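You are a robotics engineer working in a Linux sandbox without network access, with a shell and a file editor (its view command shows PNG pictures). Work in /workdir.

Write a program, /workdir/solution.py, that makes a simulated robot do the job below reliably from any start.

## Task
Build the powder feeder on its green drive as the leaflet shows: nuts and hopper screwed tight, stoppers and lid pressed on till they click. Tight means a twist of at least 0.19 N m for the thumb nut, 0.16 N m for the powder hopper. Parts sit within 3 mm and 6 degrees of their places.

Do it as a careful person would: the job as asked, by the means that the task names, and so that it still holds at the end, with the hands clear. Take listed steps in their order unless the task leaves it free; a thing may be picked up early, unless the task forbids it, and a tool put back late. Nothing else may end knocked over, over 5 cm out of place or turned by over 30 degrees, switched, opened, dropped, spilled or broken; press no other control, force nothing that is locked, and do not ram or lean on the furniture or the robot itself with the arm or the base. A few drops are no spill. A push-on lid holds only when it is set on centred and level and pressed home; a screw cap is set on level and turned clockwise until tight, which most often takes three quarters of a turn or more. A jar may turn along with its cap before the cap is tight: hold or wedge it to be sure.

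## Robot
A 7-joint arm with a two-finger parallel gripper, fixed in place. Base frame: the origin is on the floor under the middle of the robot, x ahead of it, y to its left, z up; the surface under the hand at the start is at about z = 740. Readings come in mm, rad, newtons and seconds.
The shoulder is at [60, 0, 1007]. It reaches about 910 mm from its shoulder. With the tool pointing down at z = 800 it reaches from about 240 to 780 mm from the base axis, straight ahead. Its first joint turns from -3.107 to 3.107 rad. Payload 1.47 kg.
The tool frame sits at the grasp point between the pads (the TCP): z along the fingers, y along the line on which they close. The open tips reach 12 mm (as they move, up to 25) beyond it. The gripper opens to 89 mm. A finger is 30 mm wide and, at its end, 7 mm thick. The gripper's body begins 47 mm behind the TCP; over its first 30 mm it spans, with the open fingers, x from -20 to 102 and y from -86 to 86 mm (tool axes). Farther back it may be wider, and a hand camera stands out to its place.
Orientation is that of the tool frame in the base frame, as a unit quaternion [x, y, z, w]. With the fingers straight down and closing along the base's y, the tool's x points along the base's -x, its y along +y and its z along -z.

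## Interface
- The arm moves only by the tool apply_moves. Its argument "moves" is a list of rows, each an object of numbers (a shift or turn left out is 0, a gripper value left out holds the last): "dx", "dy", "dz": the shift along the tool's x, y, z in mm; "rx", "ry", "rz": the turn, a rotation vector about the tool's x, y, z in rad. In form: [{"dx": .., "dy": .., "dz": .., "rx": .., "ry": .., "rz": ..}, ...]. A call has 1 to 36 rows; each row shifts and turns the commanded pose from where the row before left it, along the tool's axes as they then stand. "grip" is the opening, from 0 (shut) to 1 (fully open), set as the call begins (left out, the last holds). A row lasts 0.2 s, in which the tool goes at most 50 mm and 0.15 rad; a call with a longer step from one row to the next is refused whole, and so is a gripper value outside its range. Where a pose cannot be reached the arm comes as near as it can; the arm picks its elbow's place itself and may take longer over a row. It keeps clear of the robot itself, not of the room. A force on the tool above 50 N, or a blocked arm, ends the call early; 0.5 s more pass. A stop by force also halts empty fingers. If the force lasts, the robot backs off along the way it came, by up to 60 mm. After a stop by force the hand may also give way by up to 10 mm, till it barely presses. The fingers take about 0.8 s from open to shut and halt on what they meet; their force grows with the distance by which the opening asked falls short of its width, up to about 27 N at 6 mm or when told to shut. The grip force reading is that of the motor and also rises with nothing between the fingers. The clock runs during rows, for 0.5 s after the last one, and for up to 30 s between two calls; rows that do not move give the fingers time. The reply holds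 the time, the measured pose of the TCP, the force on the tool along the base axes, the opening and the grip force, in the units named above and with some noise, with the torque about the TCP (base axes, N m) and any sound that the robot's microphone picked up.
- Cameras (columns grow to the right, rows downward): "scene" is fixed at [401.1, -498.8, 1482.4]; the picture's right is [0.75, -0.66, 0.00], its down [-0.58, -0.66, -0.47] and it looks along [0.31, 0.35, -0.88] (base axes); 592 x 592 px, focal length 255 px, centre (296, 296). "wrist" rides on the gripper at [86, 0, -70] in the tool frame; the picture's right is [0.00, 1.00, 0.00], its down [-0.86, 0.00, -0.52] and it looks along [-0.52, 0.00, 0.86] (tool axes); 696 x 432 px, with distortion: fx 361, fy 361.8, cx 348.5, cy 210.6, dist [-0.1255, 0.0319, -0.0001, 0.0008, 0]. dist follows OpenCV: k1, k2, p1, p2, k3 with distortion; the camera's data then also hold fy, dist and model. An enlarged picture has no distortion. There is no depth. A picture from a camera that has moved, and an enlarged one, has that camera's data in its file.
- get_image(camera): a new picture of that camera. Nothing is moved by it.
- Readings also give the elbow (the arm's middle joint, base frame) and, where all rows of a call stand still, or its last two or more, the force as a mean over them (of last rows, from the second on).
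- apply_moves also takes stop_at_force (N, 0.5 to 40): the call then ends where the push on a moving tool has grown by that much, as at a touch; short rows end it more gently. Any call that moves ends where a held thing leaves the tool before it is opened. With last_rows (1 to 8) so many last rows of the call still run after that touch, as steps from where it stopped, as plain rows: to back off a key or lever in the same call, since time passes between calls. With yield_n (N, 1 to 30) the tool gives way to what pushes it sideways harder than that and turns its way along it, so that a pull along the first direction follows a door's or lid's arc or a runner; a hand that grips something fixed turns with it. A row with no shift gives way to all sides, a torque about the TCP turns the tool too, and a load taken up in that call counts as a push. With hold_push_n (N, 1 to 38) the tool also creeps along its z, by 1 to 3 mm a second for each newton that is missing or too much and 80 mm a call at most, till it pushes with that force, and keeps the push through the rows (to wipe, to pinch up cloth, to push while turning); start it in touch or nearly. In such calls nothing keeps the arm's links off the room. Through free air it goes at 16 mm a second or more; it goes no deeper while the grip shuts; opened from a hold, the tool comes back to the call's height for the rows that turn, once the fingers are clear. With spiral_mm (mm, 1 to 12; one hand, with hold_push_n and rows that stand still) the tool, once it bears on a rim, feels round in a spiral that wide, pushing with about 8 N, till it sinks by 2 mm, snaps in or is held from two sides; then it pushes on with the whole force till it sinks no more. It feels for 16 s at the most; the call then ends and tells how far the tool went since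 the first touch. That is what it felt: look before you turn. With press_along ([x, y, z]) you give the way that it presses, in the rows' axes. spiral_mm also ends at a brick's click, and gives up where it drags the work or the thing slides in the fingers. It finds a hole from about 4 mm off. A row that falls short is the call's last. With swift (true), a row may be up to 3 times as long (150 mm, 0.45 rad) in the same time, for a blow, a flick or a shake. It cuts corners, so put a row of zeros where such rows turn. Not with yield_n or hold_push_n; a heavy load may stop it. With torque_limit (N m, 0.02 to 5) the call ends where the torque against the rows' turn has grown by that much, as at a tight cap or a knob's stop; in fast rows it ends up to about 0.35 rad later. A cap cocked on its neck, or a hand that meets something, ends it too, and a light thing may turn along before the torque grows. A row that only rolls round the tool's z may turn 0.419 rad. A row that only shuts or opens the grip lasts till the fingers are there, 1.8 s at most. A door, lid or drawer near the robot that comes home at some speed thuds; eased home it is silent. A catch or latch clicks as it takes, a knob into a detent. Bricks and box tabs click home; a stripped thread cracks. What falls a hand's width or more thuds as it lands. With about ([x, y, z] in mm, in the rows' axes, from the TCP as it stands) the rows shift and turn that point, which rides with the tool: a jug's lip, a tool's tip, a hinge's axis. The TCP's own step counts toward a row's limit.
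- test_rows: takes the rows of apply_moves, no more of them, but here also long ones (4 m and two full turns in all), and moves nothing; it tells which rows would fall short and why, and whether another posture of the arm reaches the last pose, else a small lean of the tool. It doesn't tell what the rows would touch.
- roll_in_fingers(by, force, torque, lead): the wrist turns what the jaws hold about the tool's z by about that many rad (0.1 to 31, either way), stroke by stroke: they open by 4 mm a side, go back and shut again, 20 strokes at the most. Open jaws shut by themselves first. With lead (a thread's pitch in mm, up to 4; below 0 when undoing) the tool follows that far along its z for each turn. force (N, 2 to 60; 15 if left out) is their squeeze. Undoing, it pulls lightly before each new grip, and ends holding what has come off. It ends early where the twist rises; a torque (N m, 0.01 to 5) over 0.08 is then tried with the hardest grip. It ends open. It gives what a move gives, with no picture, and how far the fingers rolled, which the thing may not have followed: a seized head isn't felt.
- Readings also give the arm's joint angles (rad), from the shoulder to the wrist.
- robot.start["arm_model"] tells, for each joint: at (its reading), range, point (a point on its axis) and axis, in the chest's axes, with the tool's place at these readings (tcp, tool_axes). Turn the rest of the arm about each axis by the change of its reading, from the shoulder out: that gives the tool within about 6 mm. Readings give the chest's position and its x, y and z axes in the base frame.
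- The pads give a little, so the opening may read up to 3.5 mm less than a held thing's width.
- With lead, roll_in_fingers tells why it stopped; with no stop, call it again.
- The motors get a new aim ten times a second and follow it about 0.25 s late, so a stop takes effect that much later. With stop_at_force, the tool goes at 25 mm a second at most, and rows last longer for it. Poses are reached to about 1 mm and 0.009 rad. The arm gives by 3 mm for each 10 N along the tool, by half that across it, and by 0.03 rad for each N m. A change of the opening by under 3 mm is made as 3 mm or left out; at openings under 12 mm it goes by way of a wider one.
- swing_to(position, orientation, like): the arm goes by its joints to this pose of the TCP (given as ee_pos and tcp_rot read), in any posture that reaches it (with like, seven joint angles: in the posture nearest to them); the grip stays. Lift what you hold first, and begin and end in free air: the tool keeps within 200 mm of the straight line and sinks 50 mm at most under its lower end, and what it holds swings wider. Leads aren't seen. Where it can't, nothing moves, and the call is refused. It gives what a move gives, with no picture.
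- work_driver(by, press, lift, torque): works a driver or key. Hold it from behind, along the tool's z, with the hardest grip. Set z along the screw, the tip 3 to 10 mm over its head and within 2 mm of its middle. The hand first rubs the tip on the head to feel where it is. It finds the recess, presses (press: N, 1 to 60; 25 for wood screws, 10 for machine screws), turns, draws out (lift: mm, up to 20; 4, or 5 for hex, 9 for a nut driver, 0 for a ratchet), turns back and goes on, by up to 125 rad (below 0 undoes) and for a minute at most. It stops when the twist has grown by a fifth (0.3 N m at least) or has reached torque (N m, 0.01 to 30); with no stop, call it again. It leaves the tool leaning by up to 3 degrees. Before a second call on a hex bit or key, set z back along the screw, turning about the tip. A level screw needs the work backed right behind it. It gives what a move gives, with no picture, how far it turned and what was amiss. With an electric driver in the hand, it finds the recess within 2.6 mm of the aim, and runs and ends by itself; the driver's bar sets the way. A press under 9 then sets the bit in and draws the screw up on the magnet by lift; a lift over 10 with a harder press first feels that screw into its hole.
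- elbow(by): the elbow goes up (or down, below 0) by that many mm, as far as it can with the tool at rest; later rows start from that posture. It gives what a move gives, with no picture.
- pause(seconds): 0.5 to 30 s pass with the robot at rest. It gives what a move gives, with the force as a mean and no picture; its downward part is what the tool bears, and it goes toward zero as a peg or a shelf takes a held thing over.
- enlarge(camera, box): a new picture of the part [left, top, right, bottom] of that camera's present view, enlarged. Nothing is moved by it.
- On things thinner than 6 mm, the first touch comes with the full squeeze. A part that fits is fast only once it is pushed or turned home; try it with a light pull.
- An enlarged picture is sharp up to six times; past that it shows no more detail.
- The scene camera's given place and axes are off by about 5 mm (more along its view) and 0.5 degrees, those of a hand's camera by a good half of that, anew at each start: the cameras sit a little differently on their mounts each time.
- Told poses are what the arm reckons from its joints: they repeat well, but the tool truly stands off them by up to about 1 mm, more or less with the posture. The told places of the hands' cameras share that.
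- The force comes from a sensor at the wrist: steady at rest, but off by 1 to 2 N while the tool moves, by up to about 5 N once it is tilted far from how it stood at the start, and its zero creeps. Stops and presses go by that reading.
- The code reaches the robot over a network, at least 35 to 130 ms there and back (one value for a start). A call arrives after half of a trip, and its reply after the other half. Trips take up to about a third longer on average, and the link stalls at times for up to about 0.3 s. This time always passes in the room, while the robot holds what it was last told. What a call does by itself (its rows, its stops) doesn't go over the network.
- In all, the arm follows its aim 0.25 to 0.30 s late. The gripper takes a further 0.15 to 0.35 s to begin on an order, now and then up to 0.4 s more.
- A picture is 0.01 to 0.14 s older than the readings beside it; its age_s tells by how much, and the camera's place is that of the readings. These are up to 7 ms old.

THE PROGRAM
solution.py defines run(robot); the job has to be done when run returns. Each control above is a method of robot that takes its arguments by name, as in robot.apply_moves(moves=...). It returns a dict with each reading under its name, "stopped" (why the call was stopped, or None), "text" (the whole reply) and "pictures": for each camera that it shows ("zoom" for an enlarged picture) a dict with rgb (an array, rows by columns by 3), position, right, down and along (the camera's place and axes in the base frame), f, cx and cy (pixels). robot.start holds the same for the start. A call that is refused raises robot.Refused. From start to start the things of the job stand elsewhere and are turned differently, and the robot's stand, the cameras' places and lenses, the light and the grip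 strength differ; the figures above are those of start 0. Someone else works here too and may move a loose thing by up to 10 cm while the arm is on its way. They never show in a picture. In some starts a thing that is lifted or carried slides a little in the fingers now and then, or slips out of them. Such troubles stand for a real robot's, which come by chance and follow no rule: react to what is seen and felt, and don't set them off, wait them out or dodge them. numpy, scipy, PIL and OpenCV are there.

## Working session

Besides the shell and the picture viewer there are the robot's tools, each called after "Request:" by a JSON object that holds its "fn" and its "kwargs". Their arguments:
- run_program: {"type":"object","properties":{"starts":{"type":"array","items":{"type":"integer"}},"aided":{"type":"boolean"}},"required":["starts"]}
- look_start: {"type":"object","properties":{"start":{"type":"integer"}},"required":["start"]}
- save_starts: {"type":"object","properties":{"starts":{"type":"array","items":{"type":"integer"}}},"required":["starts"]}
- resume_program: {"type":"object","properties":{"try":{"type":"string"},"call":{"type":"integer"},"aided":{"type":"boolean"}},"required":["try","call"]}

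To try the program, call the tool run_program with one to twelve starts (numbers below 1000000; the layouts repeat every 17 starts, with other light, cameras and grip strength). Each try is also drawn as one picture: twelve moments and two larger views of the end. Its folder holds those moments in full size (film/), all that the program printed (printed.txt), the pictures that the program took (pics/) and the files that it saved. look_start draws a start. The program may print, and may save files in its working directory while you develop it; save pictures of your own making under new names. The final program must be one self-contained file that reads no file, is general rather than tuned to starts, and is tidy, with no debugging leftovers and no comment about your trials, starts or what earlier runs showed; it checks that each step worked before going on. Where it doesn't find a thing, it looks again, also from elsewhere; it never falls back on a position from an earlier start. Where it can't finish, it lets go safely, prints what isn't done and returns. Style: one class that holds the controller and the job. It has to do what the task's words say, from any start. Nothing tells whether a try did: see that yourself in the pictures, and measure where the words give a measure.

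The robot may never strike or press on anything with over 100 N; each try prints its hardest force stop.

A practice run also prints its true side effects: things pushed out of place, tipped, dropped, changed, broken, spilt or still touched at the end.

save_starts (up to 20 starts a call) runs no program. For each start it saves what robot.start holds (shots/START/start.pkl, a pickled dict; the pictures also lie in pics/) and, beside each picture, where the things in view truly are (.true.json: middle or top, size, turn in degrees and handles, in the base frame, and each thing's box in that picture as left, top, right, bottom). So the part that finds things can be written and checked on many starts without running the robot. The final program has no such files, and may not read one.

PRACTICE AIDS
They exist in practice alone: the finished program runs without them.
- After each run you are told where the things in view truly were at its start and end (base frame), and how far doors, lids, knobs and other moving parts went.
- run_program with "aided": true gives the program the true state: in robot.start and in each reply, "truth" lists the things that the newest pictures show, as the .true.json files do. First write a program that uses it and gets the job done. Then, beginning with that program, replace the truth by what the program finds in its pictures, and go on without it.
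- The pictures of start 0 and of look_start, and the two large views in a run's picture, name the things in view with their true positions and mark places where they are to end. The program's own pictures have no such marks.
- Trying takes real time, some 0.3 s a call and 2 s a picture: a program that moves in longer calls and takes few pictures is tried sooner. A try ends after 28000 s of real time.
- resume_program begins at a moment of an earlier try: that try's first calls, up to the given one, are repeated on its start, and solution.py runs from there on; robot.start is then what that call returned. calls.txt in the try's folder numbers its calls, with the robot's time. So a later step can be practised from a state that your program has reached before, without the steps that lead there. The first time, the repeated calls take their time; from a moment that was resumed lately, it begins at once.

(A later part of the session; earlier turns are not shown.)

```bash
cd /workdir; ls; ls dev; wc -l dev/main.py
```

```text
dev
pics
runs
shots
solution.py
start0
base.py
cal0.npy
campath.py
chain.py
det.py
ed.py
exp.py
exp_drop.py
exp_pull.py
final.py
final_034.py
final_046.py
fv.py
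hand2.py
inhand.py
insp.py
kin.py
last.py
lg
main.py
main_v1.py
main_v2.py
main_v3.py
main_v4.py
main_v5.py
main_v6.py
main_v7.py
main_v8.py
mk.sh
nuttab.py
nutyaw.py
off.py
plan.py
pv.py
py
rank.py
raw
sum
t1.py
t2.py
tune.py
twist.py
twist_base.py
vis.py
wrap.py
1845 dev/main.py
```

```bash
cd /workdir; sed -n 1,420p dev/main.py
```

```text
"""Builds the powder feeder on its green drive, in the order of the leaflet.

Lengths are in mm. A pose is a 4 x 4 matrix; a part's frame has its origin in the
middle of its underside and z up along its axis.
"""
from contextlib import suppress
from itertools import product, takewhile
from types import SimpleNamespace as Record

import cv2
import numpy as np
from scipy import ndimage
from scipy.optimize import least_squares
from scipy.spatial import KDTree
from scipy.spatial.transform import Rotation

UP = np.array([0.0, 0.0, 1.0])
BENCH = 740.0
LOOKOUT = BENCH + 330
WITHIN_REACH = ((310, 980), (-560, 560))
EASY_SLACK, EASY_BEND = 9.0, 18.0
FULL_GAP = 88.8
FINGER_HALF_WIDTH = 15.5
LARGE = 60.0


# ---------------------------------------------------------------- geometry

def unit(v):
    return np.asarray(v, float) / (np.linalg.norm(v, axis=-1, keepdims=True) + 1e-12)


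def shift(x=0.0, y=0.0, z=0.0):
    pose = np.eye(4)
    pose[:3, 3] = x, y, z
    return pose


def turn(x=0.0, y=0.0, z=0.0):
    """The pose that turns by a rotation vector, in degrees."""
    pose = np.eye(4)
    pose[:3, :3] = Rotation.from_rotvec([x, y, z], degrees=True).as_matrix()
    return pose


def nudge(six):
    return shift(*six[:3]) @ turn(*six[3:])


def apply(pose, points):
    return np.asarray(points, float) @ pose[:3, :3].T + pose[:3, 3]


def apply_each(poses, points):
    return points @ poses[:, :3, :3].transpose(0, 2, 1) + poses[:, None, :3, 3]


def inverse(pose):
    return np.linalg.inv(pose)


def heading_of(v):
    return np.degrees(np.arctan2(v[1], v[0]))


def wrap(degrees):
    return (degrees + 180) % 360 - 180


def angle_between(a, b):
    return np.degrees(np.arccos(np.clip(unit(a) @ unit(b), -1, 1)))


def turn_between(a, b):
    return np.degrees(Rotation.from_matrix(a[:3, :3].T @ b[:3, :3]).magnitude())


def tilt_of(pose):
    return angle_between(pose[:3, 2], UP)


def downward(heading, lean=0.0):
    """Fingers down with the camera toward the heading, the tips leaning that way too."""
    return turn(z=heading) @ turn(y=-lean) @ turn(x=180)


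HOME = shift(560, 0, LOOKOUT) @ downward(0, 10)


def between(a, b, share):
    spin = Rotation.from_matrix(a[:3, :3].T @ b[:3, :3]).as_rotvec(degrees=True)
    pose = a @ turn(*(spin * share))
    pose[:3, 3] += share * (b[:3, 3] - a[:3, 3])
    return pose


def circle(x, y, radius, z, spacing=1.2):
    """Points and tangents of a level circle."""
    count = int(np.clip(2 * np.pi * radius / spacing, 16, 120))
    a = (np.arange(count) + 0.5) * 2 * np.pi / count
    c, s = np.cos(a), np.sin(a)
    return np.c_[x + radius * c, y + radius * s, np.full(count, z)], np.c_[-s, c, 0 * a]


def segment(a, b, spacing=1.5):
    """Points and tangents of a straight edge."""
    a, b = np.array(a, float), np.array(b, float)
    count = int(np.clip(np.linalg.norm(b - a) / spacing, 2, 40))
    share = (np.arange(count)[:, None] + 0.5) / count
    return a + share * (b - a), np.tile(unit(b - a), (count, 1))


def rectangle(x0, x1, y0, y1, z, spacing=1.5):
    corners = [(x0, y0, z), (x1, y0, z), (x1, y1, z), (x0, y1, z)]
    return [segment(corners[i - 1], corners[i], spacing) for i in range(4)]


def plate(x0, x1, y0, y1, z):
    return [segment((x, y0, z), (x, y1, z), 4) for x in np.linspace(x0, x1, (x1 - x0) // 4)]


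# ---------------------------------------------------------------- the parts

def band(radius, low, top, slant=90):
    """Where the pads take a part: by a band of that radius, closing at that slant to its axis.

    A part that is taken askew may twist in the fingers, so it counts as held down to a small gap.
    """
    across, along = np.sin(np.radians(slant)), np.cos(np.radians(slant))
    width, askew = 2 * radius * across + (top - low) * along, 0 < slant < 90
    return Record(radius=radius, low=low, top=top, across=across, along=along, askew=askew, width=width,
                  least=2.5 if askew else width - 3.8)


def anyhow(radius, height):
    """Holds for a small part that lies too near something to be taken properly."""
    return [band(radius, 0, height, slant) for slant in range(0, 90, 15)]


def shape(name, section, face, holds=(), marks=(), bulk=(), period=0, reversible=False):
    """A turned part.

    section: the (radius, height) corners of its cross-section.
    face: the height of its telling level face, then its coloured rings (colour, radii, x, y).
    holds: the band by which it is fitted, then any by which it can be shifted when that is out of reach.
    marks: further edges that show on it; bulk: further edges that stand in the way.
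    period: the turn about its axis after which it looks the same again; 0 if it is round.
    reversible: whether it is the same either way up.
    """
    section = np.array(section, float)
    solid = np.zeros((int(section[:, 1].max() * 10) + 3, int(section[:, 0].max() * 10) + 3), np.uint8)
    cv2.fillPoly(solid, [np.round(section * 10).astype(np.int32) + (0, 1)], 1)
    solid = ndimage.binary_erosion(solid, np.ones((3, 3)), border_value=1)
    shell = [edge[0] for edge in bulk]
    for a, b in zip(section, np.roll(section, -1, 0)):
        for radius, z in np.linspace(a, b, int(np.linalg.norm(b - a) / 10) + 1, endpoint=False):
            shell.append(circle(0, 0, radius, z, 6)[0])
    shell, (radius, height) = np.vstack(shell), section.max(0)
    return Record(name=name, face=face, section=section, solid=solid, holds=holds, period=period,
                  keyed=period >= 180, reversible=reversible, radius=radius, height=height,
                  edges=[circle(0, 0, r, z) for r, z in section if r > 0] + list(marks), shell=shell,
                  size=2 * np.linalg.norm(shell - height / 2 * UP, axis=1).max(),
                  stands=shell[shell[:, 2] < 1.5, 0].max() > height / 6, lies=height > shell[:, 0].max())


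def washer_section(bore, radius):
    return [(bore, .5), (bore + .5, 0), (radius - .4, 0), (radius, .4),
            (radius, 3.6), (radius - .4, 4), (bore + .5, 4), (bore, 3.5)]


def fin_edges():
    for angle in range(0, 360, 60):
        for y in (-1.55, 1.55):
            yield segment(*apply(turn(z=angle), [(5, y, 56.6), (21.4, y, 56.6)]), 2.5)


DRIVE_HEIGHT = 40.0
TRAY_HEIGHT, PEG_HEIGHT = 22.0, 8.0
PLATTER_TOP = 4.0
STUD_Y, STUD_TOP = 61.0, 54.0
COVER_THICKNESS = 8.0
NECK_X = 16.0
STIRRER_PLAY = 3.5
NUT_TWIST, HOPPER_TWIST, FIRM_TWIST = 0.19, 0.16, 0.3
SHOE_HOLES = {'black': (-42, -17), 'white': (-42, 17)}
STOPPER_HOLES = {'red': (-53, -58), 'blue': (-53, 58)}
STUD_HOLES = [(-NECK_X, STUD_Y), (-NECK_X, -STUD_Y)]

DRIVE = shape(
    'drive', [(0, .5), (41, .5), (41, 1.8), (39.5, 4), (5, 4), (5, 22.1), (3.8, 23.6), (0, 23.6)],
    face=(2, ('metal', 8, 37, 0, 0), *[('green', 0, 12, x, y) for x in (-38, 38) for y in (-63, 63)]),
    marks=[circle(0, y, r, z, .4) for y in (STUD_Y, -STUD_Y) for r, z in ((2, STUD_TOP), (3, 52.5))],
    bulk=plate(-56, 56, -81, 81, 0) + plate(-12, 12, -103, 103, 8 - DRIVE_HEIGHT)
    + [segment((0, y, 0), (0, y, STUD_TOP + 3), 4) for y in (STUD_Y, -STUD_Y)], period=180)
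THRUST_WASHER = shape('white thrust washer', washer_section(5.3, 15.95),
                      face=(4, ('white', 7, 14, 0, 0)), holds=[band(16, -4, 4)], reversible=True)
BRASS_WASHER = shape('brass washer', washer_section(3.4, 9),
                     face=(4, ('brass', 4, 8, 0, 0)), holds=[band(9, -4, 4)], reversible=True)
DISC = shape(
    'metering disc',
    [(5.35, 0), (37.3, 0), (37.3, 3.8), (36.5, 4.6), (9.6, 5.2), (9.6, 14.25), (9, 14.85), (5.35, 14.85)],
    face=(4, ('brass', 14, 34, 0, 0)), holds=[band(9.6, 6, 15.4), band(37.3, -4, 4)])
RING = shape('chamber ring', [(41.6, .5), (49, .5), (49, 25.6), (42.5, 26), (41.7, 24.6)],
             face=(26, ('blue', 43, 48, 0, 0)), holds=[band(4.7, 15.5, 26)], reversible=True)
COVER = shape(
    'chamber cover', [(8, 8), (15, 8), (15, 23), (14.1, 24), (8.8, 24), (8, 23.1)],
    face=(8, *[('metal', 0, 20, 10, y) for y in (-50, 50)],
          *[(colour, 3, 9, *at) for colour, at in STOPPER_HOLES.items()]),
    marks=rectangle(-67, 35, -76, 76, 8)
    + [circle(*at, 3.5, 8, .6) for at in STUD_HOLES]
    + [circle(*at, r, 8) for at in SHOE_HOLES.values() for r in (6.5, 12)]
    + [circle(*at, r, 8) for at in STOPPER_HOLES.values() for r in (3.5, 9)],
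    bulk=plate(-67, 35, -76, 76, 8) + rectangle(-67, 35, -76, 76, 0, 6),
    holds=[band(15, 10, 24)], period=360)
NUT = shape(
    'thumb nut',
    [(3.35, .8), (4.15, 0), (6.5, 0), (7, .5), (7, 7.05), (12, 7.05), (12.4, 7.45),
     (12.4, 16.6), (12, 17), (4.15, 17), (3.35, 16.2)],
    face=(17, ('metal', 5, 11, 0, 0)), holds=[band(12.5, 9.5, 17), *anyhow(12.5, 17)])
SHOES = {colour: shape(
    f'{colour} shoe', [(0, 0), (4.6, 0), (5.9, 1.3), (5.9, 19.6), (9, 19.6), (9, 34.4), (8.4, 35), (0, 35)],
    face=(35, (colour, 0, 7, 0, 0)), holds=[band(9, 24, 35), *anyhow(9, 35)])
    for colour in SHOE_HOLES}
STOPPERS = {colour: shape(
    f'{colour} stopper',
    [(0, 0), (1, 0), (2.9, 2), (2.9, 8.5), (4.5, 8.5), (4.5, 14.3), (6.9, 14.3), (6.9, 27.5), (6.4, 28), (0, 28)],
    face=(28, (colour, 0, 5, 0, 0)), holds=[band(7, 16, 28), *anyhow(7, 28)])
    for colour in STOPPER_HOLES}
HOPPER = shape(
    'powder hopper',
    [(15.5, 0), (19.15, 0), (19.15, 18.55), (26.95, 36.75), (26.95, 49.4), (26.95, 79.3), (26.95, 96),
     (23.9, 96), (23.9, 37), (8, 16), (8, 14), (15.5, 14)],
    face=(96, ('metal', 0, 26, 0, 0)), holds=[band(27, 74, 96), band(27, 38, 60)])
STIRRER = shape(
    'stirrer',
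    [(0, 57), (3, 57), (3, 78.2), (6, 78.2), (6, 101.5), (5.5, 102), (0, 102)],
    face=(102, ('red', 0, 5, 0, 0)), marks=fin_edges(),
    bulk=[circle(0, 0, r, z, 6) for r, z in ((3, 0), (7, 6), (3, 20), (22, 34), (22, 45), (22, 57))],
    holds=[band(6, 86, 102), band(22, 34, 57, slant=85)], period=60)
LID = shape(
    'hopper lid', [(0, 1), (29.8, 1), (29.8, 13.2), (28.8, 14.2), (12, 14.2), (12, 33), (11, 34), (0, 34)],
    face=(14, ('black', 0, 27, 0, 0)), holds=[band(12, 18, 34), band(29.8, 1, 14)])


# The plainest things come first: what stands where they do cannot be another part.
KIT = [DRIVE, COVER, RING, DISC, HOPPER, LID, STIRRER, THRUST_WASHER, SHOES['white'], *STOPPERS.values(),
       BRASS_WASHER, BRASS_WASHER, NUT, NUT, SHOES['black']]


def middle_of(kind, pose):
    return apply(pose, (0, 0, kind.height / 2))


def lying_at(kind, spot, heading, tilt=90.0):
    """The pose of a part that rests on a spot, with its top tilted toward the heading."""
    pose = turn(z=heading) @ turn(y=tilt) @ shift(z=-kind.height / 2)
    return shift(*spot) @ shift(z=-apply(pose, kind.shell)[:, 2].min()) @ pose


def is_seated(kind, pose, seat):
    turned = turn_between(pose, seat) if kind.keyed else tilt_of(pose)
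    return turned < 5 and np.linalg.norm(middle_of(kind, pose) - middle_of(kind, seat)) < max(2.5, kind.height / 24)


def outline(kind, eye):
    """The edges of a part that show from the eye, as points and tangents in its frame."""
    edges = list(kind.edges)
    toward, away = np.arctan2(eye[1], eye[0]), np.hypot(eye[0], eye[1])
    for (r0, z0), (r1, z1) in zip(kind.section, np.roll(kind.section, -1, 0)):
        if z1 - z0 > 3:
            grazing = (r0 + (eye[2] - z0) * (r1 - r0) / (z1 - z0)) / max(away, 1e-6)
            for a in toward + np.arccos(grazing) * np.array([1, -1]) if abs(grazing) < 1 else ():
                c, s = np.cos(a), np.sin(a)
                edges.append(segment((r0 * c, r0 * s, z0), (r1 * c, r1 * s, z1), 1.0))
    points, tangents = (np.vstack(column) for column in zip(*edges))
    steps = np.r_[0.2:2:0.2, 2:110:1.0]
    rays = points[:, None] + unit(eye - points)[:, None] * steps[:, None]
    rows = np.clip(np.round(rays[..., 2] * 10) + 1, 0, kind.solid.shape[0] - 1).astype(int)
    columns = np.minimum(np.hypot(rays[..., 0], rays[..., 1]) * 10 + .5, kind.solid.shape[1] - 1)
    shown = ~kind.solid[rows, columns.astype(int)].any(1)
    return points[shown], tangents[shown]


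# ---------------------------------------------------------------- the hand

def tip_reach(gap):
    """How far the fingertips stand beyond the TCP."""
    return np.interp(gap, [0, 8, 26, 36, 53, 74, 88.8], [23.9, 24.4, 24.5, 23.8, 21.8, 17, 11.9])


def hand_boxes(gap):
    """The fingers and the gripper's body as boxes (low corner, high corner) in the tool frame."""
    g, tip = gap / 2, tip_reach(gap)
    finger = np.array([
        [(-16, g, tip - 42), (16, g + 8, tip + .3)],
        [(-10, g, tip - 42), (10, g + 14, tip - 9)],
        [(-15, g - 2, tip - 70), (15, g + 22, tip - 38)],
        [(-9, g + 10, tip - 95), (9, 57 + .35 * gap, tip - 52)]])
    other = np.sort(finger * (1, -1, 1), axis=1)
    body = np.array([
        [(-26, -53, -150), (26, 53, -47)], [(-38, -50, -285), (38, 50, -95)],
        [(-58, -16, -122), (-30, 16, -84)], [(35, -6, -132), (80, 6, -88)],
        [(74, -15, -103), (111, 15, -65)]])
    return np.concatenate([finger, other, body])


def lowest_tip(pose, gap):
    """The lowest corner of the fingertips."""
    corners = apply(pose, [(x, y, tip_reach(gap)) for x in (-FINGER_HALF_WIDTH, FINGER_HALF_WIDTH)
                           for y in (-gap / 2 - 7, gap / 2 + 7)])
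    return corners[:, 2].min()


def behind_fingers(view, points):
    """Which points the fingers hide from the hand camera."""
    to_tool = inverse(view.tool)
    eye = apply(to_tool, view.pose[:3, 3])
    rays = (apply(to_tool, points) - eye)[..., None, None, :]
    share = (hand_boxes(view.gap - 1.6)[:8] - eye) / np.where(np.abs(rays) < 1e-6, 1e-6, rays)
    enter, leave = share.min(-2).max(-1), share.max(-2).min(-1)
    return ((enter < leave) & (enter < 1) & (leave > 0)).any(-1)


# ---------------------------------------------------------------- pictures

def camera_pose(picture):
    pose = shift(*picture['position'])
    axes = np.array([picture['right'], picture['down'], picture['along']], float).T
    pose[:3, :3] = Rotation.from_matrix(axes).as_matrix()
    return pose


def project(view, points):
    local = (np.asarray(points, float) - view.pose[:3, 3]) @ view.pose[:3, :3]
    depth = np.maximum(local[..., 2], 1)
    x, y = local[..., 0] / depth, local[..., 1] / depth
    if view.dist is not None:
        k1, k2, p1, p2 = view.dist[:4]
        r2 = x * x + y * y
        gain = 1 + k1 * r2 + k2 * r2 * r2
        x, y = (x * gain + 2 * p1 * x * y + p2 * (r2 + 2 * x * x),
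                y * gain + p1 * (r2 + 2 * y * y) + 2 * p2 * x * y)
    return np.stack([view.cx + view.fx * x, view.cy + view.fy * y], -1)


def in_picture(view, pixels, margin=0):
    size = np.array(view.rgb.shape[1::-1])
    return ((pixels >= margin) & (pixels <= size - 1 - margin)).all(-1)


def sample(image, pixels):
    flat = pixels.reshape(-1, 2).astype(np.float32)
    padded = np.vstack([flat, np.zeros((-len(flat) % 1024, 2), np.float32)]).reshape(-1, 1024, 2)
    values = cv2.remap(image, padded, None, cv2.INTER_LINEAR, borderValue=0)
    return values.reshape(-1, *image.shape[2:])[:len(flat)].reshape(pixels.shape[:-1] + image.shape[2:])


def edge_strength(view, pixels, normals, blur):
    """How much more the picture changes along the normals than across them, against its grain."""
    if blur not in view.slopes:
        image = np.sqrt(view.rgb.astype(np.float32) + 6)
        slopes = [ndimage.gaussian_filter(image, (blur, blur, 0), order=order)
                  for order in ((0, 1, 0), (1, 0, 0))]
        grain = 2.5 * np.median(np.abs(slopes[0][::3, ::3])) + 0.03 / blur
        view.slopes[blur] = np.concatenate(slopes, -1) / grain
    slopes = view.slopes[blur]
    gx, gy = sample(slopes[..., :3].copy(), pixels), sample(slopes[..., 3:].copy(), pixels)
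    nx, ny = normals[..., :1], normals[..., 1:]
    along = np.sqrt(((gx * nx + gy * ny) ** 2).mean(-1))
    across = np.sqrt(((gx * ny - gy * nx) ** 2).mean(-1))
    return np.maximum(along - across, 0)


def shown_edges(view, kind, pose):
    """A part's visible edge points, with their pixels and their normals in the picture."""
    points, tangents = outline(kind, apply(inverse(pose), view.pose[:3, 3]))
    pixels = project(view, apply(pose, points))
    along = unit(project(view, apply(pose, points + 0.1 * tangents)) - pixels)
    keep = in_picture(view, pixels, 4) & ~behind_fingers(view, apply(pose, points))
    return points[keep], pixels[keep], along[keep][:, ::-1] * (1, -1)


def pixel_size(view, point):
    return (np.asarray(point) - view.pose[:3, 3]) @ view.pose[:3, 2] / view.fx


def edge_scores(view, points, normals, trials, blur):
    """How well the picture bears out a part's edge points at each of the trial poses."""
    stride = len(points) // 250 + 1
    scores = []
    for batch in np.array_split(trials, len(trials) // 1500 + 1):
        pixels = project(view, apply_each(batch, points[::stride]))
        strength = edge_strength(view, pixels, normals[::stride], blur)
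        scores.append((strength / (strength + 3)).mean(1))
    return np.concatenate(scores)


def search(view, kind, pose, shifts=(), turns=(), leans=()):
    """Searches, coarse to fine and either way, up to the given shifts, turns about the top and leans about the foot."""
    ranges = np.array([(*v, 0, 0, 0) for v in shifts] + [(0, 0, 0, *v) for v in turns]
                      + [(*np.cross(np.radians(v), kind.height * pose[:3, 2]), *v) for v in leans], float)
    while True:
        points, pixels, normals = shown_edges(view, kind, pose)
        if len(points) < 20:
            return pose
        probes = project(view, apply_each(moved(kind, pose, ranges / 50), points))
        spans = 50 * np.percentile(np.abs(((probes - pixels) * normals).sum(-1)), 90, axis=1) + 1e-6
        step = 1.0
        while np.prod(2 * np.round(spans / step) + 1) > 4000:
            step *= 1.15
        amounts = np.stack(np.meshgrid(*(steps_within(1, step / span) for span in spans)), -1)
        trials = moved(kind, pose, amounts.reshape(-1, len(spans)) @ ranges)
        blur = float(np.clip(2 ** np.round(np.log2(step * .75)), 1, 8))
        pose = trials[edge_scores(view, points, normals, trials, blur).argmax()]
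        if step == 1:
            return pose
        ranges = ranges * np.minimum(1.6 * step / spans, 1)[:, None]


def moved(kind, pose, changes):
```

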